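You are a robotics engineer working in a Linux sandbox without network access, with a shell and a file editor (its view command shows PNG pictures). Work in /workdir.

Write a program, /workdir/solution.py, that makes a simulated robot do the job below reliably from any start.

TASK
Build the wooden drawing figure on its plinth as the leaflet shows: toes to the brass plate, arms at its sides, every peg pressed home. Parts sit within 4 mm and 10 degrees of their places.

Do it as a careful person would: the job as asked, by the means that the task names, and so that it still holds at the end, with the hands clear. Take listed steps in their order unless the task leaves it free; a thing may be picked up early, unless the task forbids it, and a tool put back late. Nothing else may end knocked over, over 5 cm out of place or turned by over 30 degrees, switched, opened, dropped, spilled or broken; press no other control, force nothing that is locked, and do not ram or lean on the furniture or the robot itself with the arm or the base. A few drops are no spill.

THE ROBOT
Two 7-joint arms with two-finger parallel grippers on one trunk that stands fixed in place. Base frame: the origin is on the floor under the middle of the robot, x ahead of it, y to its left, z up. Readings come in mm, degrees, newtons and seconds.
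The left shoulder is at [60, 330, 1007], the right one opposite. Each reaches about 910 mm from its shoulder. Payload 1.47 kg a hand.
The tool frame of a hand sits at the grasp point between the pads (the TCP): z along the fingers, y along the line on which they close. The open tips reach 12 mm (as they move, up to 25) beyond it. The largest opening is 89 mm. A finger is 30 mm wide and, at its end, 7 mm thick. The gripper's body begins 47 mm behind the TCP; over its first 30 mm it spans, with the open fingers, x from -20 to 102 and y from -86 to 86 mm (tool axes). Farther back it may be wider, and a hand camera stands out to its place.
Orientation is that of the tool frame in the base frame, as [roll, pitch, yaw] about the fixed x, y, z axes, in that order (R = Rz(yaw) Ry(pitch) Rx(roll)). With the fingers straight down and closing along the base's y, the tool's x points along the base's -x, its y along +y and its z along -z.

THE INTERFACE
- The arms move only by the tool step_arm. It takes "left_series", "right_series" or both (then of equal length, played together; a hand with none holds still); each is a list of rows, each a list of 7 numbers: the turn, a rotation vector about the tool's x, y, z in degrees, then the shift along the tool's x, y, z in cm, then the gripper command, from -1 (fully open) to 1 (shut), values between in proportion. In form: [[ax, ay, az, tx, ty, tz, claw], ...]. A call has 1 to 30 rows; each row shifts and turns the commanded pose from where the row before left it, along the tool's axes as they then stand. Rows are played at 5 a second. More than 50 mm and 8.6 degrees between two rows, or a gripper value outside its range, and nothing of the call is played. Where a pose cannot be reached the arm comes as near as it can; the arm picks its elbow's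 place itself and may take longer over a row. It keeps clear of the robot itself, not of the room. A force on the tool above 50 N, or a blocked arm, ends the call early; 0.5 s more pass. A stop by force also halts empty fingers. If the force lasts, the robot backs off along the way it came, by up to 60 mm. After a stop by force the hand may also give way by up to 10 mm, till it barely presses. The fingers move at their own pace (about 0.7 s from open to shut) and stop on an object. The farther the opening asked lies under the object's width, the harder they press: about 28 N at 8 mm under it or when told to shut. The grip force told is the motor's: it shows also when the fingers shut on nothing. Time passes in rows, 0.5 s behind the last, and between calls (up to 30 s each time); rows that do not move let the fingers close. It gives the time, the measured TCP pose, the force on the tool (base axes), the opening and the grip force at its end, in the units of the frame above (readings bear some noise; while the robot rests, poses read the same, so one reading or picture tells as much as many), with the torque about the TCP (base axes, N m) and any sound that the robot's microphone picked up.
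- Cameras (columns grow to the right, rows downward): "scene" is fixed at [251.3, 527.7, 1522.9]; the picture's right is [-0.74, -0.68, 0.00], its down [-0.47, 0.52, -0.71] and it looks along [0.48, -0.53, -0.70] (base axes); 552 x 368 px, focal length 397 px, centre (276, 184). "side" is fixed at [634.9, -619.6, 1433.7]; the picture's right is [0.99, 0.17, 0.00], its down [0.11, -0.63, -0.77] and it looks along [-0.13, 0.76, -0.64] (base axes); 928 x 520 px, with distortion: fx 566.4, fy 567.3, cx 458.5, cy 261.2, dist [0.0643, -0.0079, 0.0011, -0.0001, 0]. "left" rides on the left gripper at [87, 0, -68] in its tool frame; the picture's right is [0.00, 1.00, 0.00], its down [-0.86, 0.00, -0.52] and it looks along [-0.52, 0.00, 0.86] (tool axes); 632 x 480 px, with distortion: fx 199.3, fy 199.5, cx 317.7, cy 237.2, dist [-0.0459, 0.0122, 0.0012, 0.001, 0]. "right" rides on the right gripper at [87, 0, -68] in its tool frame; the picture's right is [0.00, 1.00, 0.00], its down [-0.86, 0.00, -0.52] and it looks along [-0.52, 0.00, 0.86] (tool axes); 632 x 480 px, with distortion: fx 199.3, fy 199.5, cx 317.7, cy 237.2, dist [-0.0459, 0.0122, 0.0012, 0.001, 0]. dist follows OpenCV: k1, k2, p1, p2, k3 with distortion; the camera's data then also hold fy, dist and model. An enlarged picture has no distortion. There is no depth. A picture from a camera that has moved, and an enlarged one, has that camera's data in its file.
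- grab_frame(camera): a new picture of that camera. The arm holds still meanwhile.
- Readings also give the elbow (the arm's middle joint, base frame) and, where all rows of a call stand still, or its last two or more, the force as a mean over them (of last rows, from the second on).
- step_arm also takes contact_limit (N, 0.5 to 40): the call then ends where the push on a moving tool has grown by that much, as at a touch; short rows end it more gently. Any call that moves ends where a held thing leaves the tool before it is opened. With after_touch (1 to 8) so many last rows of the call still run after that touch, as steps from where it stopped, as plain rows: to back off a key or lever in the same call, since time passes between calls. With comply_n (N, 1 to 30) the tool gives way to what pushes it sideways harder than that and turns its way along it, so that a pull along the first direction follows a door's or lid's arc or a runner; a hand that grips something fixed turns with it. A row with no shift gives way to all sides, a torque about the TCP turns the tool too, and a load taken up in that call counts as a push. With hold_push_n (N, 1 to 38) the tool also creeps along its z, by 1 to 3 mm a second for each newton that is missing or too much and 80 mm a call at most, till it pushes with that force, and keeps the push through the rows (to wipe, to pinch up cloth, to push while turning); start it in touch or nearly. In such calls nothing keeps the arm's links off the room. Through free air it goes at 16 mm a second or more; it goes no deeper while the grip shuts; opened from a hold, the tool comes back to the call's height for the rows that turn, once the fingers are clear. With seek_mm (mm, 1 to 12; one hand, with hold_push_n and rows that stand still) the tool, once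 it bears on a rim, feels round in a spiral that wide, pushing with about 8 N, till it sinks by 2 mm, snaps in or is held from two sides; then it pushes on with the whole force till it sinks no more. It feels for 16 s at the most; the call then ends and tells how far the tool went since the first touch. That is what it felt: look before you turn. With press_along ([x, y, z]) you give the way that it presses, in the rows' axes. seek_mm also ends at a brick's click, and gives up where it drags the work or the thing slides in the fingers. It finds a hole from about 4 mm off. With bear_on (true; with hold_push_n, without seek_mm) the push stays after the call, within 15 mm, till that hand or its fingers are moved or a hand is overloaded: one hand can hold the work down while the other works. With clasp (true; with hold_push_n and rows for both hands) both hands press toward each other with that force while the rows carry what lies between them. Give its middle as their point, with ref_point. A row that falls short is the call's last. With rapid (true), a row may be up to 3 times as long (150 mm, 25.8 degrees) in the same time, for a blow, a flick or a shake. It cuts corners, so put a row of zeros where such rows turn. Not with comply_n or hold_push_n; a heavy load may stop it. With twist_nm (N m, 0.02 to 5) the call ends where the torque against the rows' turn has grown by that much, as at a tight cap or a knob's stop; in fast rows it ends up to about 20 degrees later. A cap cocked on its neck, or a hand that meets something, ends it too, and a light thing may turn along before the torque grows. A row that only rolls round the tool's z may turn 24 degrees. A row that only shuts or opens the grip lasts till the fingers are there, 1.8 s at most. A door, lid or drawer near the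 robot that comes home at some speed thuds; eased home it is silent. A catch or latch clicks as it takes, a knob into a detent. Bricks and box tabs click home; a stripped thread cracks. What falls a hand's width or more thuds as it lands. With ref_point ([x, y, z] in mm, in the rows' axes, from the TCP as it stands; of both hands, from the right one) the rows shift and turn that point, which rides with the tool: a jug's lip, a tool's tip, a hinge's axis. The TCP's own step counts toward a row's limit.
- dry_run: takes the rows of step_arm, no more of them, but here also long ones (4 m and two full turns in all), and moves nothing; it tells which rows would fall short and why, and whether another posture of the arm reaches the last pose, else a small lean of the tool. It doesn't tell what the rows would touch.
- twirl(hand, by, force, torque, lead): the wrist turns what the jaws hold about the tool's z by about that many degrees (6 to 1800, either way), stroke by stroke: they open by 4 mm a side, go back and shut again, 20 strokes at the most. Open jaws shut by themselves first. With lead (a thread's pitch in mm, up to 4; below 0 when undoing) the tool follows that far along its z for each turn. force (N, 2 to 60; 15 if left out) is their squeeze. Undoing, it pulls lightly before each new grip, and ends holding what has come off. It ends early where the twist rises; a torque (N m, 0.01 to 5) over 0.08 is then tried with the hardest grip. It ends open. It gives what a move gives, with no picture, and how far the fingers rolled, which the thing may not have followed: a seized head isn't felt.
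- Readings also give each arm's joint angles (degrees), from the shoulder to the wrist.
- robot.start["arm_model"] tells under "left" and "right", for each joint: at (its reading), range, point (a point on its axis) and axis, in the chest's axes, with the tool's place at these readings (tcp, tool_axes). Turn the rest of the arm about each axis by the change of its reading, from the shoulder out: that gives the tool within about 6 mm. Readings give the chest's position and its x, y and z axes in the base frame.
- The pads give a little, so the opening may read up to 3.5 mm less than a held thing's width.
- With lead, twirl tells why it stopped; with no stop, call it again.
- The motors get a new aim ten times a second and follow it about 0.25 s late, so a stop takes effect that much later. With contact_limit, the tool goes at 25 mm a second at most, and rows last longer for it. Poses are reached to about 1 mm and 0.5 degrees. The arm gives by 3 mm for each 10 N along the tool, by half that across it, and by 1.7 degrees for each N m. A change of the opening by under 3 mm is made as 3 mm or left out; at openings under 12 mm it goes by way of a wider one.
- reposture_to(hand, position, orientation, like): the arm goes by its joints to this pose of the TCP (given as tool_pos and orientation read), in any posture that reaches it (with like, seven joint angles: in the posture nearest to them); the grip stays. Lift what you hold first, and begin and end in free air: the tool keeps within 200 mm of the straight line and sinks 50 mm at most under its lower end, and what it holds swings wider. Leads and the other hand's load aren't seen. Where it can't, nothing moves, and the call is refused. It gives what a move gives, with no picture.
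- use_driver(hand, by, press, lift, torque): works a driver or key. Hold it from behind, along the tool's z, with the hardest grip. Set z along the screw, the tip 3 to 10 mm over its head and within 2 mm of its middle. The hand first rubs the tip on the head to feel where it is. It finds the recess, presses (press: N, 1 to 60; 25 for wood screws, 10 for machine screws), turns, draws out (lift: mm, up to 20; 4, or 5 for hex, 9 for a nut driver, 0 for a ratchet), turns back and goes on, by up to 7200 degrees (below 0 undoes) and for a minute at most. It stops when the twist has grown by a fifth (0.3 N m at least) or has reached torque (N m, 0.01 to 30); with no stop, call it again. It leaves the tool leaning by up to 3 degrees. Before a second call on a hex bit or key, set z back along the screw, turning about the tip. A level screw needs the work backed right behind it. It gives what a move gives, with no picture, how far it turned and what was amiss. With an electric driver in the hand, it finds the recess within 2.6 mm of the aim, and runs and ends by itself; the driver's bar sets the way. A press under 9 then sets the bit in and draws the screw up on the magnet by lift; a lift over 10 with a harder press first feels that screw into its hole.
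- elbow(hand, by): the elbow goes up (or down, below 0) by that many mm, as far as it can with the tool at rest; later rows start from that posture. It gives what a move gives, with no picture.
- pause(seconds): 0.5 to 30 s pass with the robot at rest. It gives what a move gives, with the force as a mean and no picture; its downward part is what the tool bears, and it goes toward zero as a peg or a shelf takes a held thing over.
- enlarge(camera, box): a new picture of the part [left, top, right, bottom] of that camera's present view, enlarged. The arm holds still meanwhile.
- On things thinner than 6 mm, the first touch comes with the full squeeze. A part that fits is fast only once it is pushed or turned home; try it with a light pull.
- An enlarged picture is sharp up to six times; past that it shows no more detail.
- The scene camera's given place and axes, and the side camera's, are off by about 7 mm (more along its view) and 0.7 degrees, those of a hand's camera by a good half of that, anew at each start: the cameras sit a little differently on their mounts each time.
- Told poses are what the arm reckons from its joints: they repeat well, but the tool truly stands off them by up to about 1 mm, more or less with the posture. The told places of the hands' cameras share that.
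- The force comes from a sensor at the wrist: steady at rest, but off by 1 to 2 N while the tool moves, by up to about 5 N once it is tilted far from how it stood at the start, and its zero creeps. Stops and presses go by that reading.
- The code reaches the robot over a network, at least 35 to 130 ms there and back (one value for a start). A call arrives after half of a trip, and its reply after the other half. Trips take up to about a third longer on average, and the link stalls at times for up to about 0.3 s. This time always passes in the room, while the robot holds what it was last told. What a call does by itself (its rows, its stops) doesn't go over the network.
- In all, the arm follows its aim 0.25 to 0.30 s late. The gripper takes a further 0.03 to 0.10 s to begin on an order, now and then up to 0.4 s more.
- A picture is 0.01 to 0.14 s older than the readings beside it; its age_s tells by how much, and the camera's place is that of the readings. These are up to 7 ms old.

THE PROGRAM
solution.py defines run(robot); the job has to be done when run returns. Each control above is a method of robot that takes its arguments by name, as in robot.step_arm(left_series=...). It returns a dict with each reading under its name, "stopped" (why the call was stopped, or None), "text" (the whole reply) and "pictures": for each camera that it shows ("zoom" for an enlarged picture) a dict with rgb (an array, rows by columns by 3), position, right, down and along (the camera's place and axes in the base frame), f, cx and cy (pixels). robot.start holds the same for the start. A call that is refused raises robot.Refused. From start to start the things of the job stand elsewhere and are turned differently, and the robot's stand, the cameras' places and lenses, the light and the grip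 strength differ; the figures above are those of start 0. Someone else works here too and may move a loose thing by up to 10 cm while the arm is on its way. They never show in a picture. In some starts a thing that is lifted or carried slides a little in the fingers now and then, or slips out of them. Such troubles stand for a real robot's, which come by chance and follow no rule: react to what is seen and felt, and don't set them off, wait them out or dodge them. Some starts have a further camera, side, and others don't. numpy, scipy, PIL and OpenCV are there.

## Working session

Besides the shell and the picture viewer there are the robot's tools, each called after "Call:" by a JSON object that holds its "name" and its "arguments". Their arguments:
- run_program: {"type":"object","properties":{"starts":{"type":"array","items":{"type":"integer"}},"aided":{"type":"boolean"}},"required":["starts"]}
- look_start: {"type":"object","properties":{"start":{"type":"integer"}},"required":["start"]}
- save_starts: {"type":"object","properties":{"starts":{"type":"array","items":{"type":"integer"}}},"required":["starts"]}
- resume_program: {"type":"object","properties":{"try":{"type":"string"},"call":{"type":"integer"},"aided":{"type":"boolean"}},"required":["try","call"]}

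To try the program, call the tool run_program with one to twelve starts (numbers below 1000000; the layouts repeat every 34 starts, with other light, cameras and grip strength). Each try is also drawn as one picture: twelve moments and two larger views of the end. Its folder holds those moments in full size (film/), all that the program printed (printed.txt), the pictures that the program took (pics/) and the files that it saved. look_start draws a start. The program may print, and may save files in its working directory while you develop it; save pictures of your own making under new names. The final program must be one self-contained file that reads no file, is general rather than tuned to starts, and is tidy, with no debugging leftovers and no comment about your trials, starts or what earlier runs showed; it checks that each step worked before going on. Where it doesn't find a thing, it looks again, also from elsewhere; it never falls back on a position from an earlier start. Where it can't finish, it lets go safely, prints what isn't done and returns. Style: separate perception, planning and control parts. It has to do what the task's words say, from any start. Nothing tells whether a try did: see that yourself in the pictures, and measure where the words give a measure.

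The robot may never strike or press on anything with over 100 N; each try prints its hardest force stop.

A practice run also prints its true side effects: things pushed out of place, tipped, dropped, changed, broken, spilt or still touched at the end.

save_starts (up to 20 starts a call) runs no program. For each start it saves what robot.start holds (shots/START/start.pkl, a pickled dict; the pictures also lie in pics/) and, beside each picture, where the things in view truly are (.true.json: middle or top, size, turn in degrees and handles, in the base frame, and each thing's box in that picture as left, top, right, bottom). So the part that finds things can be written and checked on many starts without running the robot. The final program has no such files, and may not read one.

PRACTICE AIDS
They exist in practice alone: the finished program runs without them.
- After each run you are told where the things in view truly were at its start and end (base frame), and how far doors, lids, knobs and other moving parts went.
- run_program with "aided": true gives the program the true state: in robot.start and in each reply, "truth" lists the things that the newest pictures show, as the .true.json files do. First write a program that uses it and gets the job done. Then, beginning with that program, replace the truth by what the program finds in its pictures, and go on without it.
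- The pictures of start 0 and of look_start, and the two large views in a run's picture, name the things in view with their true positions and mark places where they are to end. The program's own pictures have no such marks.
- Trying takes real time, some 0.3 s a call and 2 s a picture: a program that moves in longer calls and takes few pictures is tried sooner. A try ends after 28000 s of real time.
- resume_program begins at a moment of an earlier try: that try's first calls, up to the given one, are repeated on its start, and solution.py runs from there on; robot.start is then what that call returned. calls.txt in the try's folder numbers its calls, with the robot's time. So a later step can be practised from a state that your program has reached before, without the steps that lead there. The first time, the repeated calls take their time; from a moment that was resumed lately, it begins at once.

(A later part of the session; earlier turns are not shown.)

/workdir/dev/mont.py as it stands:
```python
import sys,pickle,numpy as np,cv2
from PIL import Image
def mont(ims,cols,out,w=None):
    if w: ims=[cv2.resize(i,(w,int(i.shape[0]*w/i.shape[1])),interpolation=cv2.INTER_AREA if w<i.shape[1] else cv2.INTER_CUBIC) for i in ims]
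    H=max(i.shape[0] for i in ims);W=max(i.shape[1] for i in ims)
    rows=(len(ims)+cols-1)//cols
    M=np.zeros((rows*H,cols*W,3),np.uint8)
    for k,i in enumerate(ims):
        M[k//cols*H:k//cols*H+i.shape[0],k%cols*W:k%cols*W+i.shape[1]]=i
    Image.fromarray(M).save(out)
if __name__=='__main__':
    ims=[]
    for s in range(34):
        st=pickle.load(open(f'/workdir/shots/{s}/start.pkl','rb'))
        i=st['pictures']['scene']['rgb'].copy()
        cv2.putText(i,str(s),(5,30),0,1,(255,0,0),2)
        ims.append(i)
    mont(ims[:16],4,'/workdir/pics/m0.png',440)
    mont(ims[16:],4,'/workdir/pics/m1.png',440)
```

```bash
cd /workdir; cat src/70_grips.py; cat dev/dbg.py dev/mk.sh dev/x4.py
```

```text
@dataclass(eq=False)
class Grip:
    """A way to hold a part."""
    tool: np.ndarray  # the tool's pose in the part's frame
    width: float
    cost: float = 0.0

    def resembles(self, grip):
        return abs(self.width - grip.width) < 1 and apart(self.tool, grip.tool)[1] < 25


@dataclass(eq=False)
class Stance:
    """One hand with a grip on a part in a given pose."""
    side: str
    grip: Grip
    frame: np.ndarray  # the part's pose
    opening: float  # with which the fingers come and go
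    cost: float

    @property
    def tool(self):
        return self.frame @ self.grip.tool


# Where the parts can be pinched: the middle between the pads, the line of closing, the width, a cost.
PINCHES = {
    FOOT: [((0, -2, 6), X, 17.5, 0), ((0, 0, 16.9), X, 16.1, 0.8), ((0, -16, 4.5), X, 18, 1), ((0, -19, 4.5), Z, 8.3, 0),
           ((0, -24, 4.5), Z, 8.3, 0.3), ((0, -10.9, 4.5), Y, 39, 2), ((0, 0, 16.9), Y, 16.1, 1.5)],
    SHIN: [((0, 0, 37), Y, 19.6, 0), ((0, 0, 57), Y, 19.1, 0.8), ((0, 0, 28), Z, 72, 2)],
    THIGH: [((0, 0, 39), Y, 26.2, 0), ((0, 0, 58), Y, 23.1, 1.2), ((0, 0, 29), Z, 74, 2)],
    PELVIS: [((0, 0, 9), Y, 35.2, 0), ((0, 0, 9), X, 55.4, 4), ((0, 0, 17), Z, 34, 2)],
    WAIST: [((0, 0, 10), Y, 28.1, 0), ((0, 0, 6), Z, 28, 2), ((0, 0, -4), Y, 6, 3)],
    CHEST: [((0, 0, 44), Y, 33.5, 0), ((0, 0, 44), X, 55.2, 5), ((0, 0, 27), Z, 54, 0)],
    NECK: [((0, 0, 7), Y, 14.8, 0), ((0, 0, 3.5), Z, 23, 2), ((0, 0, -4), Y, 6, 2)],
    HEAD: [((0, 0, 21), Y, 28, 0), ((0, 0, 14.6), Z, 45.3, 4), ((0, 0, -4), Y, 6, 3)],
    ARM: [((20, 0, 1.2), Y, 19.6, 0), ((20, 0, -23.4), Y, 16.4, 1), ((20, 0, -23.4), X, 16.4, 3), ((20, 0, -76), Y, 14, 3),
          ((20, 0, -76), X, 14, 4)]}
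OFFSETS = {0: 0, 5: 0.25, -5: 0.25, 10: 1.2, -10: 1.2}  # of a pinch from the middle of the pads, with costs
DEPTHS = {4: 2.2, 5.5: 1.1, 7.5: 0.4, 11: 0, 16: 0}  # of a pinch behind the fingertips, with costs


@functools.cache
def grips_of(shape):
    """The grips on a shape, in families of one orientation."""
    families = []
    for centre, axis, width, cost in PINCHES[shape]:
        signs = (1, -1) if shape.symmetry == 1 or axis is Z else (1,)
        angles = (0,) if axis is Z and not shape.symmetry else range(0, 360, 15)
        for sign, angle in itertools.product(signs, angles):
            along = turn(axis, angle) @ np.roll(axis, 1)
            rotation = np.stack([np.cross(sign * axis, along), sign * axis, along], 1)
            points = (shape.skin - centre) @ rotation
            wide = points[np.abs(points[:, 1]) > width / 2 + 0.8]
            families.append([
                Grip(pose(rotation, centre + rotation @ (offset, 0, depth - fingertip(width))), width,
                     cost + OFFSETS[offset] + DEPTHS[depth])
                for offset, depth in itertools.product(OFFSETS, DEPTHS)
                if points[:, 2].min() > depth - 64 and not ((np.abs(wide[:, 0] - offset) < 17) & (wide[:, 2] < depth + 1)).any()])
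    return [family for family in families if family]


def rough_grips(part):
    """Grips from above across the whole of a lying part, in any direction. They serve to move it into the open."""
    families = []
    for azimuth, tilt in itertools.product(range(0, 360, 6), (0, 20, -20)):
        rotation = part.pose[:3, :3].T @ turn(Z, azimuth) @ turn(Y, tilt) @ DOWN
        points = part.shape.skin @ rotation
        low, high = (points[sign * points[:, 1] > (sign * points[:, 1]).max() - 0.4].mean(0) for sign in (-1, 1))
        middle, width, skew = (low + high) / 2, np.ptp(points[:, 1]), angle_between(high - low, Y)
        if width < FULL_OPENING - 8 and skew < 35:
            families.append([Grip(pose(rotation, rotation @ (middle + (offset, 0, depth - fingertip(width)))), width,
                                  skew / 12 + (offset / 11) ** 2 + DEPTHS.get(depth, 3.5))
                             for offset, depth in itertools.product(range(-14, 15, 2), (2.5, 4, 5.5, 7.5))
                             if abs(offset) + abs(high[0] - low[0]) / 2 < 15.5])
    return [family for family in families if family]


def top_of(shape):
    """The point of a part's top that lies over its peg."""
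    entries, exits = np.array([hull.span(np.zeros(3), Z) for hull in shape.hulls]).T
    return exits[entries < exits].max() * Z


def pokes(point):
    """The ways to set the shut fingertips on a point from above, in families of one."""
    corners = np.c_[rectangle(13.5, 7), np.full(4, fingertip(0))]
    families = []
    for tilt, azimuth, roll in itertools.product((0, 15, 30, 45, 60), range(0, 360, 15), range(0, 360, 90)):
        rotation = turn(Z, azimuth) @ turn(Y, tilt) @ DOWN @ turn(Z, roll)
        heights = corners @ rotation[2]
        tip = corners[heights < heights.min() + 0.5].mean(0)
        families.append([Grip(pose(rotation, point - rotation @ tip), 0, tilt / 30)])
    return families


def spins(shape, count=24):
    """The turns about its axis after which a shape is the same; so many of them for a round one."""
    return [pose(turn(Z, angle)) for angle in np.arange(0, 360, 360 / (shape.symmetry or count))]


def doorstep(shape, frame):
    """The shift from a part's seat to where its straight way there begins. A hanging arm comes from the side."""
    return (PEG + 16) * Z + (38 * frame[:3, 0] if shape is ARM and lean(frame) < 10 else 0)


class Site:
    """The room for a hand at one part. The hand comes from straight above and leaves that way."""

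    TAKING, LEAVING = {16: 0, 7: 0.8}, {5: 0}  # by how much the fingers may be opened beyond the part, with costs
    MARGINS = {3.5: 0, 1.5: 1}  # kept beside the hand, with costs

    def __init__(self, shape, frame, others):
        self.shape, self.frame = shape, frame
        self.bare, self.full = Relief(others), Relief(others + [Thing(shape, frame)])
        self.spaces = {side: Space(side, self.full) for side in SIDES}

    def frames(self):
        """The part's like poses; among those of a round part is one with its y level."""
        frame = self.frame
        if not self.shape.symmetry and lean(frame) > 5:
            frame = frame @ pose(turn(Z, np.degrees(np.arctan2(frame[2, 1], frame[2, 0]))))
        return [frame @ spin for spin in spins(self.shape)]

    def _crowding(self, relief, opening, rotation, origins, leeway):
        """A cost for each place of the tool, by how near the hand comes to anything."""
        points = Gripper.at(opening).points @ rotation.T
        points = points[relief.headroom(points + origins.mean(0), 22) < 18]
        costs = np.full(len(origins), np.inf)
        for margin, cost in self.MARGINS.items():
            room = relief.headroom(origins[:, None] + points, max(margin - leeway, 0)).min(1, initial=np.inf) + leeway
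            costs = np.minimum(costs, cost + np.interp(room, (0.8, 3), (1.2, 0), left=np.inf))
        return costs

    def stances(self, families, gaps, sides=SIDES, exact=False, leeway=0.0):
        """For each hand and each grip that has room and can be reached, the best stance; if exact, at no like pose."""
        best = {}
        for frame, family in itertools.product([self.frame] if exact else self.frames(), families):
            rotation, width = frame[:3, :3] @ family[0].tool[:3, :3], family[0].width
            origins = place(frame, [grip.tool[:3, 3] for grip in family])
            if rotation[2, 2] > 0.3 or (Gripper.at(width).coarse @ rotation[2]).min() + origins[:, 2].max() < TABLE - leeway:
                continue
            shut = self._crowding(self.bare, width, rotation, origins, leeway)
            if np.isinf(shut).all():
                continue
            openings = np.minimum(width + np.array(list(gaps)), FULL_OPENING)
            opened = np.array([cost + self._crowding(self.full, opening, rotation, origins, leeway)
                               for opening, cost in zip(openings, gaps.values())])
            costs = np.maximum(shut, opened.min(0))
            for side in sides if np.isfinite(costs).any() else ():
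                effort = 0.5 * self.spaces[side].effort(pose(rotation, origins[np.argmin(costs)]))
                for grip, cost, opening in zip(family, costs + effort, openings[opened.argmin(0)]):
                    if cost < (best[side, grip].cost if (side, grip) in best else np.inf):
                        best[side, grip] = Stance(side, grip, frame, opening, cost)
        return best

    def workable(self, stance):
        """Whether the arm can go down to a stance and up again, with the part."""
        load = place(inverse(stance.grip.tool), self.shape.skin[::12])
        space = Space(stance.side, self.bare, None, stance.opening, load)
        outside = shifted(stance.tool, doorstep(self.shape, self.frame))
        if self.shape is ARM and self.bare.headroom(place(outside, Gripper.at(stance.opening).points), 7).min() < 0:
            return False
        return all(space.posture(tool, None, rise)[0] is not None
                   for tool, rise in ((stance.tool, 45), (outside, space.rise_needed(outside))))


@dataclass
class Handover:
    """A part changes hands in the air."""
    giver: str
    frame: np.ndarray  # the part's pose
    grip: Grip  # the taker's
    joints: dict  # for each side, its posture there
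    cost: float

    GAP = 12  # by how much the fingers are opened beyond the part
    RUN_UP = 110  # the straight way along their fingers on which the hands come and go
    DIRECTIONS = np.array([Z, -Z] + [bearing(a, e) for a in range(0, 360, 15) for e in range(-75, 76, 15)], np.float32)

    @classmethod
    @functools.cache
    def _sweeps(cls, width):
        """The corners of the room that each finger and the rest of a hand take as they open and draw back."""
        grippers, sweeps = [Gripper.at(width), Gripper.at(width + cls.GAP)], []
        for numbers in ((0, 2), (1, 3), range(4, len(grippers[0].hulls))):
            corners = np.concatenate([gripper.hulls[n].corners for gripper in grippers for n in numbers])
            sweeps.append(Hull(np.concatenate([corners, corners - cls.RUN_UP * Z])).corners)
        return sweeps

    @classmethod
    def extents(cls, grip, sign):
        """How far those three reach out in each of the directions, or against them."""
        return np.array([(np.float32(sign * place(grip.tool, corners)) @ cls.DIRECTIONS.T).max(0)
                         for corners in cls._sweeps(grip.width)])

    @classmethod
    def gaps(cls, giving, takers):
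        """For the extents of several takers, how thick a slab fits between each and the giver."""
        gaps, left = np.full(len(takers), np.inf), np.arange(len(takers))
        for own, piece in itertools.product(cls.extents(giving, 1), range(3)):
            gaps[left] = np.minimum(gaps[left], -(takers[left, piece] + own).min(1))
            left = left[gaps[left] > 0]
        return gaps


class Planner:
    """The way of a part to its seat: which hand takes it how, and whether it changes hands."""

    HANDOVER, CLEARING = 4.0, 11.0  # the costs of a change of hands, and of laying a part elsewhere first

    def __init__(self, scene, step):
        self.scene, self.shape = scene, step.shape
        self.goal = Site(step.shape, scene.target(step), scene.things())
        self.placings = self.goal.stances(grips_of(step.shape), Site.LEAVING)
        for stance in self.placings.values():
            stance.cost += self._pressing(stance)
        self._takers = {}

    @staticmethod
    def _pressing(stance):
        """Pegs are best pressed along the fingers."""
        return 0.8 * (angle_between(stance.tool[:3, 2], -Z) / 90) ** 2

    def _takings(self, giver, giving):
        """The grips with which the other hand can take the part over and place it, and their costs."""
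        if giver not in self._takers:
            placings = [stance for (side, _), stance in self.placings.items() if side != giver]
            grips = [Grip(spin @ stance.grip.tool, stance.grip.width, stance.grip.cost + stance.cost + self.HANDOVER)
                     for stance in placings for spin in spins(self.shape, 12)]
            extents = np.array([Handover.extents(grip, -1) for grip in grips]).reshape(-1, 3, len(Handover.DIRECTIONS))
            self._takers[giver] = grips, extents, np.array([grip.cost for grip in grips])
        grips, extents, costs = self._takers[giver]
        return grips, costs + np.interp(Handover.gaps(giving, extents), (2, 4, 8), (2, 0.6, 0), left=np.inf)

    def _meeting(self, giver, giving, taking):
        """The best place and orientation for both hands to hold the part at once."""
        tools = {giver: giving.tool, other(giver): taking.tool}
        left, right = (tools[side][:3, 2] for side in SIDES)
        across = unit(right - left)
        ahead = unit(left + right + 1e-3 * tools["left"][:3, 0])
        ahead = unit(ahead - across * (ahead @ across))
        axes = np.array([ahead, across, np.cross(ahead, across)])
        spaces = {side: Space(side, self.goal.bare, None, 50, place(inverse(tools[side]), self.shape.skin[::12])) for side in SIDES}
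        front = self.scene.front()
        options = []
        for x, y, z in itertools.product((50, 110), range(-240, 241, 60), (870, 930, 1000, 1080, 1140)):
            options += [((z - 870) / 90 + abs(y) / 200 + abs(yaw) / 100, (front + x, y, z), yaw) for yaw in (0, -30, 30)]
        best = None
        for cost, spot, yaw in sorted(options):
            if best is not None and cost + 2.5 > best.cost:
                break
            for pitch in range(0, 360 if left @ right < -0.7 else 121, 30):
                rotation = turn(Z, yaw) @ turn(Y, pitch) @ axes
                frame = pose(rotation, spot - rotation @ self.shape.middle)
                joints, effort = self._both_arms(spaces, {side: frame @ tools[side] for side in SIDES})
                if joints is not None and (best is None or cost + effort < best.cost):
                    best = Handover(giver, frame, taking, joints, cost + effort)
        return best

    @staticmethod
    def _both_arms(spaces, tools):
        """Postures for the two hands at one part, from which each can draw back; and their cost."""
        backs = {side: tools[side] @ pose(None, -Handover.RUN_UP * Z) for side in SIDES}
        if any(spaces[side].rise_needed(tool) for side in SIDES for tool in (tools[side], backs[side])):
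            return None, np.inf
        if any(np.isinf(spaces[side].effort(tools[side])) for side in SIDES):
            return None, np.inf
        joints, efforts = zip(*(spaces[side].posture(tools[side]) for side in SIDES))
        if any(posture is None for posture in joints):
            return None, np.inf
        between = gaps(LINKAGES["left"].balls(joints[0]), Linkage.RADII, LINKAGES["right"].balls(joints[1]), Linkage.RADII)
        between[11:, 11:] = np.inf
        drawn = (LINKAGES[side].follow(posture, backs[side]) for side, posture in zip(SIDES, joints))
        if between.min() < 15 or not all(back is not None and spaces[side].arm_clear(back) for side, back in zip(SIDES, drawn)):
< truncated lines 278-302 >
...0])

        best, lowest = (None, None, False), self.CLEARING + 12
        proper = options(lambda part: grips_of(part.shape))
        direct = [(cost + self.placings[stance.side, stance.grip].cost, part, stance) for cost, part, stance in proper
                  if (stance.side, stance.grip) in self.placings]
        for cost, part, stance in sorted(direct, key=lambda option: option[0]):
            if cost < lowest and sites[part].workable(stance) and self.goal.workable(self.placings[stance.side, stance.grip]):
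                best, lowest = (part, stance, False), cost
        indirect = [(cost + self._takings(stance.side, stance.grip)[1].min(initial=np.inf), part, stance)
                    for cost, part, stance in proper[:150] if cost + self.HANDOVER + 1 < lowest]
        for cost, part, stance in sorted(indirect, key=lambda option: option[0])[:6]:
            if cost < lowest and sites[part].workable(stance) and self.handover(stance.side, stance.grip):
                best, lowest = (part, stance, False), cost
        hemmed = [part for part in parts if part.base is None and not in_the_open(sites[part].bare, part.middle)]
        if lowest > self.CLEARING and (hemmed or best[0] is None):
            sites = {part: sites[part] for part in hemmed or parts}
            for cost, part, stance in options(rough_grips, exact=True):
                if cost + self.CLEARING < lowest and sites[part].workable(stance):
                    best, lowest = (part, stance, True), cost + self.CLEARING
        self.note = lowest, bool(direct) and best[1] is not None and (best[1].side, best[1].grip) in self.placings
        return best

    def placing(self, side, grip):
        """The stance in which a hand can set the part on its seat with the grip that it really has."""
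        for leeway in (0.5, 1.5):
            for stance in self.goal.stances([[grip]], Site.LEAVING, [side], leeway=leeway).values():
                return stance
        return None


def corrected(tool, change):
    """A tool pose that follows a part's change of place and heading, but hardly one of height and none of tilt."""
    pinch = place(tool, 18 * Z)
    shift = np.clip(place(change, pinch) - pinch, (-10, -10, -0.7), (10, 10, 0.7))
    rotation = from_rotvec(to_rotvec(change[:3, :3]) * Z) @ tool[:3, :3]
    return pose(rotation, pinch + shift - 18 * rotation[:, 2])


def in_the_open(relief, point, margin=55):
    return relief.headroom(np.r_[point[:2], TABLE + 1], margin) > 0


def laying(scene, side, grip, shape, near):
    """A tool pose that lays a held part on a free spot, as flat as may be and with its top toward the robot."""
    relief, hold = Relief(scene.things()), inverse(grip.tool)
    part, hand = place(hold, shape.skin), Gripper.at(grip.width).points

    def lowest(rotation):
        return min((part @ rotation[2]).min(), (hand @ rotation[2]).min() - 1.5)

    tilt = min(range(-45, 46, 5), key=lambda t: (place(hold, shape.middle) @ (turn(Y, t) @ DOWN)[2]
                                                - lowest(turn(Y, t) @ DOWN) + abs(t) / 40))
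    space, middles = Space(side, relief, None, grip.width + 10, part[::12]), [board.middle for board in scene.boards]
    xs = scene.front() + np.arange(30, 121, 30)
    ys = np.arange(min(middle[1] for middle in middles) - 240, max(middle[1] for middle in middles) + 241, 20)
    spots = sorted((np.array([x, y, 0]) for x in xs for y in ys if in_the_open(relief, np.array([x, y]), 70)),
                   key=lambda spot: np.linalg.norm(spot[:2] - near[:2]) + 0.5 * abs(spot[0] - xs[1]) + 0.5 * abs(spot[1]))
    best, least = None, np.inf
    for (rank, spot), yaw in itertools.product(enumerate(spots[:12]), range(0, 360, 20)):
        rotation = turn(Z, yaw) @ turn(Y, tilt) @ DOWN
        middle = rotation @ place(hold, shape.middle)
        tool = pose(rotation, spot - middle * [1, 1, 0] + (TABLE - lowest(rotation)) * Z)
        cost = 0.1 * rank + 1.5 * (1 + (rotation @ hold[:3, 2])[0]) + 0.5 * space.effort(tool)
        if (cost < least and relief.headroom(place(tool, Gripper.at(grip.width + 10).points), 8).min() > 0
                and space.posture(tool, None, space.rise_needed(tool))[0] is not None):
            best, least = tool, cost
    return best


def camera_pose(eye, target, up, lift=18.0):
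    """The tool pose that puts its camera at an eye, with a target so many degrees over the picture's middle."""
    sight = unit(target - eye)
    right = unit(np.cross(sight, up))
    local = np.cos(np.radians(lift)) * EYE_AXES[2] - np.sin(np.radians(lift)) * EYE_AXES[1]
    rotation = np.stack([right, sight, np.cross(right, sight)], 1) @ np.stack([Y, local, np.cross(Y, local)])
    return pose(rotation, eye - rotation @ EYE)


def viewpoint(space, now, probes, covers, elevations, other_eyes=()):
    """A posture from which the camera sees most of some points, and across the lines of sight of other eyes."""
    target, options = probes.mean(0), []
    for azimuth, elevation in itertools.product(range(0, 360, 20), elevations):
        direction = bearing(azimuth, elevation)
        cost = 8 * hidden(probes, target + 250 * direction, covers, -0.5).mean()
        cost += 5 * max((abs(direction @ unit(eye - target)) for eye in other_eyes), default=0) ** 2
        options += [(cost + distance / 90, direction, distance) for distance in (170, 220, 290, 380)]
    best, lowest = None, np.inf
    for cost, direction, distance in sorted(options, key=lambda option: option[0]):
        if cost + 1 > lowest:
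            break
        for roll in range(0, 360, 60):
            tool = camera_pose(target + distance * direction, target, turn(direction, roll) @ Z)
            if space.within_reach(tool) and not space.rise_needed(tool):
                joints, effort = space.posture(tool, now)
                if cost + 0.3 * effort < lowest:
                    best, lowest = joints, cost + 0.3 * effort
    return best


# ---------------- debugging (not part of the final program)
import pickle,time,traceback,os
np.set_printoptions(precision=1,suppress=True,linewidth=200)
_LOG=open('log.txt','w');_T0=time.time();_J=[None];_N=[0];_VIEWS=[];_LASTV=[None]
def L(*a):
    _LOG.write('%4.0f '%(_J[0].rig.link.readings.get('time',0) if _J[0] else 0)+' '.join(('%.2f'%x if isinstance(x,float) else str(x)) for x in a)+'\n');_LOG.flush()
_print=print
def print(*a):
    L('>>',*a)
    if 'pressed home' not in a[0]: _print(*a)
def _overlay(v,things,others,tag):
    im=v.rgb.copy()
    for t in things:
        try: tr=Trace(t,v,list(things)+list(others),250)
        except Exception: continue
        if len(tr)==0: continue
        for p,q in zip(v.project(place(t.pose,tr.points)),tr.matches(.6)): cv2.circle(im,(int(p[0]*16),int(p[1]*16)),14,(0,255,0) if q>.5 else (255,0,80),-1,cv2.LINE_AA,4)
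    cv2.putText(im,'%d %s'%(v.n,tag),(5,25),0,.8,(0,255,255),2);os.makedirs('ov',exist_ok=True);cv2.imwrite('ov/%03d.jpg'%v.n,im[...,::-1])
_vi=View.__init__
def _vinit(s,picture,mount,grippers):
    _vi(s,picture,mount,grippers);s.rgb=picture['rgb'];s.n=_N[0];_N[0]+=1;_LASTV[0]=s
    d=dict(picture);d['rgb']=cv2.imencode('.jpg',d['rgb'],[1,97])[1];J=_J[0]
    d.update(n=s.n,cam=[k for k,m in J.rig.mounts.items() if m is mount][0],tools={k:h.tool for k,h in J.hands.items()},openings={k:h.opening for k,h in J.hands.items()},truth=J.rig.link.readings.get('truth'));_VIEWS.append(d)
View.__init__=_vinit
def _dump(sc): return None if sc is None else dict(things=[(t.shape.name,t.pose.copy(),t.base is not None) for t in sc.things()],figure=list(sc.figure))
_EV=[]
def _wrap(owner,name,after=None,before=None):
    f=getattr(owner,name) if not isinstance(owner,dict) else owner[name]
    def g(*a,**k):
        pre=before(*a,**k) if before else None;t=time.process_time();r=f(*a,**k)
        if after:
            try: after(r,pre,time.process_time()-t,*a,**k)
            except Exception: L('dbg',traceback.format_exc())
        return r
    if isinstance(owner,dict): owner[name]=g
    else: setattr(owner,name,g)
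G=globals()
def _d(a,b):
    return (b[:3,3]-a[:3,3]).round(1),np.degrees(to_rotvec(b[:3,:3]@a[:3,:3].T)).round(1)
_wrap(G,'recheck',lambda r,p,t,part,views,o:(L('recheck',part.shape.name,r,*_d(p,part.pose),'v',views[0].n),len(views)<3 and _overlay(views[0],[part],o,'recheck %.2f'%r)),lambda part,*a:part.pose.copy())
def _a_held(r,p,t,part,tool,views,o,lm=()):
    L('held',part.shape.name,r,*_d(inverse(tool)@p,inverse(tool)@part.pose),'v',[v.n for v in views],'cpu %.0f'%t);_EV.append(('held',part.shape.name,p,part.pose.copy(),tool,[v.n for v in views],_dump(_J[0].scene)))
    for v in views: _overlay(v,[part],o,'held %.2f'%r)
_wrap(G,'fit_held',_a_held,lambda part,*a:part.pose.copy())
def _a_fig(r,p,t,sc,views,carried=()):
    top=list(sc.figure.values())[-2:];o=sc.things()+list(carried)
    L('figure',_d(p,top[-1].pose)[0],*['%.2f'%agreement(x,views,o,.6) for x in top+list(carried)],'dev',_d(sc.plinth.pose@top[-1].seat if top[-1].seat is not None else p,top[-1].pose)[0],'v',[v.n for v in views],'eyes',[(round(float(np.degrees(np.arctan2(d[1],d[0])))),round(90-float(angle_between(d,Z)))) for d in [v.eye-place(top[-1].pose,top[-1].shape.height*Z) for v in views]])
    for v in views: _overlay(v,list(sc.figure.values())+list(carried),sc.things(list(sc.figure.values())),'figure')
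_wrap(G,'fit_figure',_a_fig,lambda sc,*a:list(sc.figure.values())[-1].pose.copy())
def _a_pick(r,p,t,P,parts,f):
    part,s,mv=r
    if part is None: return L('plan NONE')
    L('PLAN',part.shape.name,'lean %.0f'%lean(part.pose),part.middle.round(),s.side,'MOVE' if mv else 'direct' if P.note[1] else 'HANDOVER','cost',float(P.note[0]),'w',float(s.grip.width),'open',float(s.opening),'tilt %.0f'%angle_between(s.tool[:3,2],-Z),'cpu %.0f'%t)
_wrap(Planner,'pick',_a_pick,lambda P,*a:_EV.append(('plan',P.shape.name,_dump(P.scene))))
_wrap(Planner,'placing',lambda r,p,t,*a:L('placing',r and (r.side,round(float(r.cost),1),r.tool[:3,2].round(1))))
def _a_match(r,p,t,shape,centre,views,known,*a,**k):
    if len(views)<4 and r[1] is not None:
        L('  match',shape.name,r[0],centre.round(),r[1].middle.round(),'lean %.0f'%lean(r[1].pose),[v.n for v in views])
        if r[0]>getattr(views[0],'best',0):
            views[0].best=r[0]
            for v in views: _overlay(v,[r[1]],known,'%s %.2f'%(shape.name,r[0]))
_wrap(G,'match_near',_a_match)
_wrap(Job,'survey',lambda r,p,t,J:(L('surveyed cpu %.0f missing'%t,[s.name for s in J.scene.missing()],'plinth',J.scene.plinth.pose[:2,3],'%.1f'%heading(J.scene.plinth.pose),'leaflet',J.scene.leaflet.pose[:2,3].round(),'%.0f'%heading(J.scene.leaflet.pose)),_EV.append(('survey',p,_N[0],_dump(J.scene)))),lambda J:_N[0])
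_wrap(Hand,'creep',lambda r,p,t,h,T,*a:L('creep',h.side,(h.tool-T)[:3,3],'F',h.force-p,'STOP' if r else ''),lambda h,*a:h.force)
_wrap(Hand,'grip',lambda r,p,t,h,o:o==0 and L('shut',h.side,h.opening))
_wrap(Job,'hand_over',lambda r,p,t,*a:L('handed',r.side),lambda J,g,m:L('HANDOVER',m.frame[:3,3].round(),'w',float(m.grip.width),'gap',float(Handover.gaps(g.hold,Handover.extents(m.grip,-1)[None])[0])))
_wrap(Job,'lay_down',None,lambda J,h:L('LAY'))
def _a_check(r,p,t,J,step):
    part=J.scene.figure[step.name];L('check',step.name,'dz %.1f'%r,'v',_N[0]-1,'%.2f'%agreement(part,[_LASTV[0]],J.scene.things(),.6),'cam',_LASTV[0].correction[:3,3]);_overlay(_LASTV[0],list(J.scene.figure.values()),J.scene.things(),'check')
_wrap(Job,'check',_a_check)
_SEAT=[None]
_wrap(Job,'_hover',lambda r,*a:_SEAT.__setitem__(0,r[:3,3]))
def _state(J,step):
    name='state_%04d.pkl'%J.rig.link.readings['time'];pickle.dump(dict(scene=_dump(J.scene),pressed=J.pressed,mounts={k:m.correction for k,m in J.rig.mounts.items()},lenses=J.rig.lenses),open(name,'wb'));L('STATE',name,'%.1f'%J.rig.link.readings['time'],step.name)
_wrap(Job,'advance',None,_state)
_hp=Hand.press
def _press(h,at,unloaded,limit,deepest):
    g=h.glide;tr=[];z0=h.tool[:3,3]
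    def gl(*a,**k):
        n=h.link.snaps;r=g(*a,**k);f=h.force-unloaded;tr.append('%.1f:%.0f%s%s'%(h.tool[2,3]-deepest,f[2],'(%.0f,%.0f)'%(f[0],f[1]) if np.hypot(*f[:2])>1.5 and limit<15 else '','*'*(h.link.snaps-n)));tr_l.append(np.hypot(*f[:2]));return r
    tr_l=[];h.glide=gl
    try: r=_hp(h,at,unloaded,limit,deepest)
    finally: del h.glide
    L('press',r,*tr,'lat %.1f'%max(tr_l),'off',(h.tool[:3,3]-(_SEAT[0] if limit<30 else z0))[:2]);return r
Hand.press=_press
_lc=Link.call
def _call(s,name,**k):
    try: r=_lc(s,name,**k)
    except Exception as e:
        H=_J[0].hands;L('   REFUSED',name,e,k.get('hand'),np.array(k.get('like',0)),H['left'].joints,H['right'].joints,'gap %.0f'%gaps(LINKAGES['left'].balls(H['left'].joints),Linkage.RADII,LINKAGES['right'].balls(H['right'].joints),Linkage.RADII).min());raise
    if name=='reposture_to' and np.abs(_J[0].hands[k['hand']].joints-k['like']).max()>12: L('   posture off',_J[0].hands[k['hand']].joints-k['like'])
    x=[l for l in r['text'].splitlines() if l.startswith('heard')]
    if x or (r.get('stopped') and 'contact_limit' not in k): L('   !',name,*x,r.get('stopped') or '')
    return r
Link.call=_call
def run(robot):
    S=G.get('RESUME') and pickle.load(open('/workdir/runs/'+RESUME,'rb'))
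    if S: robot.start['pictures']=S['lenses']
    J=_J[0]=Job(robot)
    if S:
        BY={s.name:s for s in [x.shape for x in STEPS]+[*BASES,LEAFLET]};sd=S['scene'];T=[Thing(BY[n],p.copy()) for n,p,_ in sd['things']];k=len(sd['figure']);sc=Scene(T[0],T[k:k+2],T[-1])
        for name,t in zip(sd['figure'][1:],T[1:k]): t.base=T[0];t.seat=[s for s in STEPS if s.name==name][0].seat;sc.figure[name]=t
        sc.loose=T[k+2:-1]
        for t,(_,_,seated) in zip(sc.loose,sd['things'][k+2:-1]):
            if seated: t.base=min(sc.boards,key=lambda b:np.linalg.norm(b.middle-t.middle));t.seat=inverse(t.base.pose)@t.pose
        J.scene,J.pressed,J.lost,J.surveys=sc,set(S['pressed']),False,1
        for s in SIDES: J.rig.mounts[s].correction=S['mounts'][s]
    try: J.run()
    except Exception: print(traceback.format_exc())
    finally:
        pickle.dump(dict(views=_VIEWS,events=_EV,mounts={k:m.correction for k,m in J.rig.mounts.items()}),open('dump.pkl','wb'));L('real %.0f cpu %.0f'%(time.time()-_T0,time.process_time()))
#!/bin/bash
cd /workdir; cat src/*.py dev/dbg.py $1 > solution.py; python3 -c "import ast;ast.parse(open('solution.py').read())" && python3 -m pyflakes solution.py 2>/dev/null | head

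PELVIS.symmetry=THIGH.symmetry=1;RESUME="026_start14/state_0276.pkl"
_p2=Hand.press
def _press2(h,at,unloaded,limit,deepest):
    r=_p2(h,at,unloaded,limit,deepest)
    if h.shape in (PELVIS,) and limit>15:
        a=h.aim;z=h.tool[2,3]
        for k in range(5):
            h.glide(shifted(h.aim,.8*Z));f=h.force-unloaded;L('pull %.1f'%(h.tool[2,3]-z),f)
            if f[2]<-3: break
        h.creep(a,4,2)
        if h.shape is PELVIS and not r: _J[0].pressed.add('pelvis')
    return r
Hand.press=_press2
```

```bash
cd /workdir; sed -n 272,305p src/70_grips.py; ls dev; cat dev/ly.py; cut -c1-190 runs/027_start14/log.txt | grep -v "held\|placing\|creep.*\] $\|recheck\|shut\|snap $\|pressed home\|STATE" | head -80
```

```text
        if any(posture is None for posture in joints):
            return None, np.inf
        between = gaps(LINKAGES["left"].balls(joints[0]), Linkage.RADII, LINKAGES["right"].balls(joints[1]), Linkage.RADII)
        between[11:, 11:] = np.inf
        drawn = (LINKAGES[side].follow(posture, backs[side]) for side, posture in zip(SIDES, joints))
        if between.min() < 15 or not all(back is not None and spaces[side].arm_clear(back) for side, back in zip(SIDES, drawn)):
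            return None, np.inf
        return dict(zip(SIDES, joints)), 0.5 * sum(efforts)

    def handover(self, giver, giving, tries=4):
        """The best change of hands from a grip, with the cost of all that follows."""
        grips, costs = self._takings(giver, giving)
        tried = []
        for n in np.argsort(costs)[:np.isfinite(costs).sum()]:
            if len(tried) < tries and all(apart(grips[n].tool, tool)[1] > 25 for tool in tried):
                tried.append(grips[n].tool)
                meeting = self._meeting(giver, giving, grips[n])
                if meeting is not None:
                    return meeting
        return None

    def pick(self, parts, failures):
        """The cheapest way to take up one of several like parts: the part, a stance, and whether it is only to be moved.

        Grips that resemble those that have failed cost more."""
        sites = {part: Site(part.shape, part.pose, self.scene.things([part])) for part in parts}

        def options(families_of, **more):
            found = [(stance.cost + stance.grip.cost + 2.5 * sum(stance.grip.resembles(grip) for grip in failures), part, stance)
                     for part, site in sites.items() for stance in site.stances(families_of(part), Site.TAKING, **more).values()]
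            return sorted(found, key=lambda option: option[0])

        best, lowest = (None, None, False), self.CLEARING + 12
        proper = options(lambda part: grips_of(part.shape))
base.py
c1.py
c2.py
c3.py
c5.py
c6.py
c7.py
c8.py
c9.py
calib.py
ctl0.py
data.py
dbg.py
e1.py
e10.py
e11.py
e2.py
e3.py
e4.py
e5.py
e6.py
e7.py
e8.py
e9.py
ed.py
fitc.py
g1.py
kin.py
kin0.py
lib.py
load.py
ly.py
lying.pkl
mk.sh
mont.py
ov.py
p1.py
p2.py
p3.py
rect.py
scenes.pkl
summ.py
t1.py
t2.py
t3.py
t4.py
t5.py
t6.py
truth.py
x1.py
x2.py
x3.py
x4.py
import json,glob
for s in range(34):
    T={}
    for f in glob.glob(f'shots/{s}/pics/*.true.json'):
        for t in json.load(open(f))['things']: T[(t['name'],tuple(t['centre']))]=t
    pl=[t for t in T.values() if 'plinth' in t['name']]
    o=f"{s:2d} P{[int(x) for x in pl[0]['centre'][:2]]}{int(pl[0]['yaw'])} " if pl else f'{s} '
    for t in T.values():
        if t['name'] in('figure leaflet',): continue
        if t.get('tilt',0)>8: o+=' %s:%d(%d,%d,%d)'%(t['name'].replace('wooden ','')[:4],t['tilt'],*[t['centre'][0],t['centre'][1],t['centre'][2]-740])
    print(o.replace(', ',','))
 280 PLAN thigh lean 0 [605. 144. 786.] left direct cost 1.79 w 26.20 open 42.20 tilt 15 cpu 1
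 312    posture off [-20.    0.   20.2  -0.2   1.5   0.2  -1.5]
 316 figure [ 0.8 -0.1  0.1] 0.77 0.81 0.78 dev [-0.2  0.2  0.8] v [2, 3, 4] eyes [(15, 61), (-79, 2), (174, 33)]
 328 press True 3.2:1 3.1:5 3.1:9 3.0:13 1.9:16* 2.0:0 lat 0.7 off [ 0.  -0.3]
 330 check right thigh dz 0.3 v 6 0.81 cam [-1.4  0.1  0.1]
 330 PLAN thigh lean 0 [665. 221. 786.] left direct cost 1.81 w 26.20 open 42.20 tilt 15 cpu 1
 382 figure [-1.  -0.4  0.2] 0.84 0.82 0.82 dev [ 0.1 -0.1  1.3] v [9, 10, 11] eyes [(-166, 22), (129, -7), (-108, 12)]
 397 press True 3.7:2 3.7:6 3.6:8 3.5:12 3.4:15 2.2:17* 2.2:-4 lat 0.7 off [-0.1 -0. ]
 400 check left thigh dz 0.3 v 13 0.79 cam [ 1.1  0.8 -1.2]
 400 PLAN pelvis lean 0 [ 626. -173.  770.] right direct cost 8.15 w 55.40 open 62.40 tilt 15 cpu 1
 445 figure [ 2.  -1.   1.7] 0.74 0.76 0.86 dev [-0.   0.4  1.3] v [16, 17, 18] eyes [(99, 41), (159, 16), (59, 14)]
 459 figure [ 0.3  0.5 -0.2] 0.76 0.77 0.85 dev [-0.2 -0.   0.6] v [19, 20, 21] eyes [(98, 41), (59, 14), (159, 16)]
 471 press False 1.9:2 1.8:8 1.8:12 1.8:17 1.4:21 -4.9:18 -4.8:1 lat 1.9 off [ 0.2 -0.6]
 472 pull 0.0 [ 0.3 -0.1  0.5]
 473 pull 1.3 [ 0.2 -0.2 -0.2]
 474 pull 2.2 [ 0.1 -0.1 -0.4]
 475 pull 3.4 [ 0.  -0.1 -0.2]
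 476 pull 4.1 [ 0.1  0.  -0.2]
 478 figure [-0.3 -0.1 -0. ] 0.62 0.68 0.82 dev [-0.3 -0.1  0.4] v [22, 23] eyes [(98, 32), (159, 16)]
 481 check pelvis dz 0.1 v 25 0.77 cam [-0.1 -0.2 -0.4]
 481 PLAN waist ball lean 0 [ 566. -162.  763.] right direct cost 2.16 w 28.10 open 44.10 tilt 0 cpu 1
 517 figure [ 0.7  0.1 -0.7] 0.70 0.83 0.90 dev [-0.2  0.3 -0. ] v [28, 29, 30] eyes [(141, 54), (162, 6), (102, 17)]
 530 press True 3.3:2 3.2:5 3.1:9 2.9:12 2.8:15 1.9:18* 2.0:1 lat 0.6 off [ 0.4 -0.7]
 532 check waist ball dz 0.3 v 32 0.73 cam [-0.3 -0.4 -0.4]
 532 PLAN chest lean 0 [ 632. -258.  785.] right direct cost 1.45 w 33.50 open 49.50 tilt 15 cpu 0
 567 figure [-2.2  0.  -0.4] 0.77 0.77 0.82 dev [-1.  -0.2  0.2] v [35, 36, 37] eyes [(20, 69), (102, 10), (-161, 28)]
 581 press True 3.8:2 3.6:5 3.6:8 3.3:11 3.2:14 3.1:17 2.2:20* 2.5:0 lat 0.4 off [ 0.3 -0.6]
 583 check chest dz 0.4 v 39 0.84 cam [ 0.3 -0.1 -0.3]
 583 PLAN neck lean 1 [ 570. -217.  761.] right direct cost 3.87 w 14.80 open 30.80 tilt 1 cpu 1
 616 figure [0.3 1.7 0.2] 0.47 0.78 0.84 dev [0.1 0.7 0.5] v [42, 43, 44] eyes [(-48, 52), (-161, 10), (122, 42)]
 630 press True 3.5:1 3.4:2 3.3:6 3.1:10 2.9:13 1.8:16* 1.9:1 lat 0.5 off [0.2 0.1]
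 633 check neck dz 0.1 v 46 0.81 cam [-0.9  0.  -0.3]
 633 PLAN arm lean 0 [ 692. -179.  842.] right direct cost 2.83 w 19.60 open 35.60 tilt 30 cpu 1
 668 figure [-0.4 -1.8 -0.7] 0.75 0.73 0.64 dev [-0.2 -0.2 -0. ] v [49, 50, 51] eyes [(18, 47), (121, 38), (-113, 12)]
 681 figure [ 0.1 -0.4 -0.2] 0.81 0.77 0.63 dev [-0.7 -0.2  0. ] v [52, 53, 54] eyes [(17, 57), (-113, 12), (136, 23)]
 688 figure [-0.5  0.  -0.1] 0.81 0.82 0.66 dev [-0.9  0.   0. ] v [55, 56] eyes [(17, 52), (136, 23)]
 692 check right arm dz 0.8 v 58 0.53 cam [ 0.1  0.1 -0.4]
 698 figure [ 0.9  2.8 -0.3] 0.81 0.75 dev [-0.7  1.4  0.5] v [59] eyes [(-71, 52)]
 710 press True 4.4:2 4.2:6 4.0:10 3.8:14 3.2:17 2.4:20* 3.1:2 lat 1.5 off [ 0.3 -0.3]
 712 PLAN arm lean 1 [ 697. -237.  841.] right direct cost 2.14 w 19.60 open 35.60 tilt 45 cpu 1
 760 figure [-0.  -1.5 -0.5] 0.89 0.63 0.77 dev [-0.2  0.5  0.2] v [62, 63, 64] eyes [(-169, 59), (80, 15), (136, 21)]
 772 figure [-0.1 -0.5 -0.3] 0.87 0.71 0.75 dev [0.3 0.5 0.1] v [65, 66, 67] eyes [(-172, 68), (136, 21), (73, 14)]
 777 figure [ 0.1 -0.1 -0.3] 0.87 0.65 0.73 dev [ 0.3  0.1 -0. ] v [68, 69] eyes [(-172, 65), (73, 14)]
 780 check left arm dz 1.2 v 71 0.63 cam [ 0.2 -0.2 -0.5]
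 787 figure [ 0.  -2.2 -0.3] 0.60 0.68 dev [-1.7 -0.7  0.5] v [72] eyes [(76, 53)]
 798 press True 5.1:5 5.0:9 4.7:13 4.6:16 3.8:19* 4.2:1 lat 1.2 off [-0.9 -0.2]
 800 PLAN head lean 1 [ 575. -272.  773.] right direct cost 1.27 w 28.00 open 44.00 tilt 15 cpu 1
 834 figure [-0.5  1.3  0.1] 0.62 0.67 0.79 dev [-1.7  0.3  0.3] v [75, 76, 77] eyes [(27, 60), (62, 12), (180, 32)]
 840 figure [ 0.6  0.3 -0.3] 0.61 0.64 0.85 dev [-1.3  0.7 -0.1] v [78, 79, 80] eyes [(35, 61), (180, 32), (-116, 30)]
 847 creep right [-0.1  0.9  5.2] F [-0.2  0.   1.3] STOP
 851 press False 2.4:5 1.8:8 0.0:11 0.1:2 lat 0.3 off [0.5 0.4]
 856 press True 6.4:8 6.0:12 1.6:12* 1.8:2 lat 0.9 off [0.6 0.3]
 858 check head dz 0.2 v 82 0.74 cam [-0.6  0.  -0. ]
 868 >> The figure is built.
 868 real 607 cpu 67
```

View /workdir/start0/pics/000_side.png

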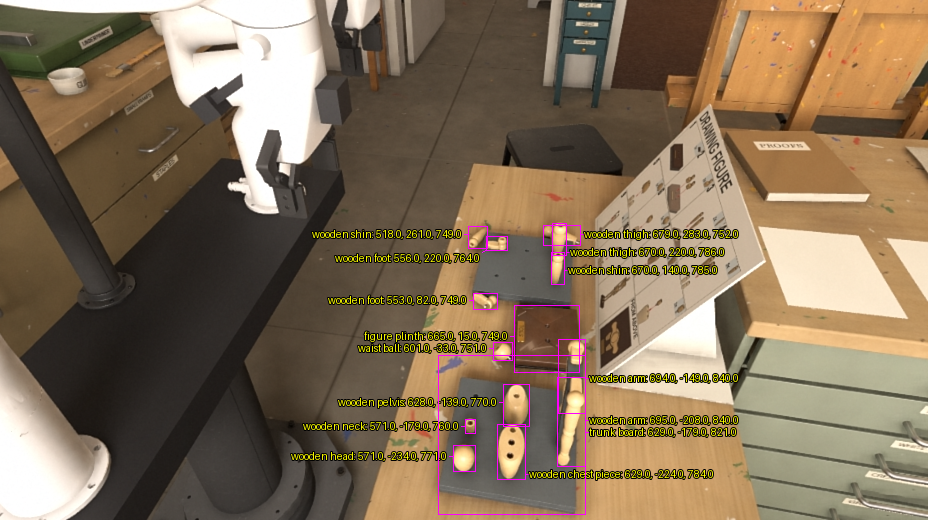

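```bash
cd /workdir; cat dev/ov.py; ls runs/027_start14/ runs/027_start14/pics | head -40; ls pics | head; python3 dev/ov.py 027 16 17 18 35 36 37
```

```text
import sys,glob,cv2,numpy as np
sys.path.insert(0,'/workdir/dev')
from mont import mont
d=sorted(glob.glob('/workdir/runs/%s*'%sys.argv[1]))[-1];ims=[]
for n in sys.argv[2:]:
    im=cv2.imread('%s/ov/%03d.jpg'%(d,int(n)))
    if im is not None: ims.append(im[...,::-1])
mont(ims,min(3,len(ims)) if len(ims)!=4 else 2,'/tmp/o.png',None if len(ims)<5 else 520)
runs/027_start14/:
calls.txt
dump.pkl
film
film.png
log.txt
ov
pics
printed.txt
solution.py
state_0280.pkl
state_0330.pkl
state_0400.pkl
state_0481.pkl
state_0532.pkl
state_0583.pkl
state_0632.pkl
state_0711.pkl
state_0799.pkl

runs/027_start14/pics:
219_zoom.json
219_zoom.png
226_zoom.json
226_zoom.png
232_zoom.json
232_zoom.png
236_zoom.json
236_zoom.png
237_zoom.json
237_zoom.png
245_zoom.json
245_zoom.png
258_zoom.json
258_zoom.png
259_zoom.json
259_zoom.png
264_zoom.json
264_zoom.png
271_zoom.json
a.png
b.png
m0.png
m1.png
t.png
```

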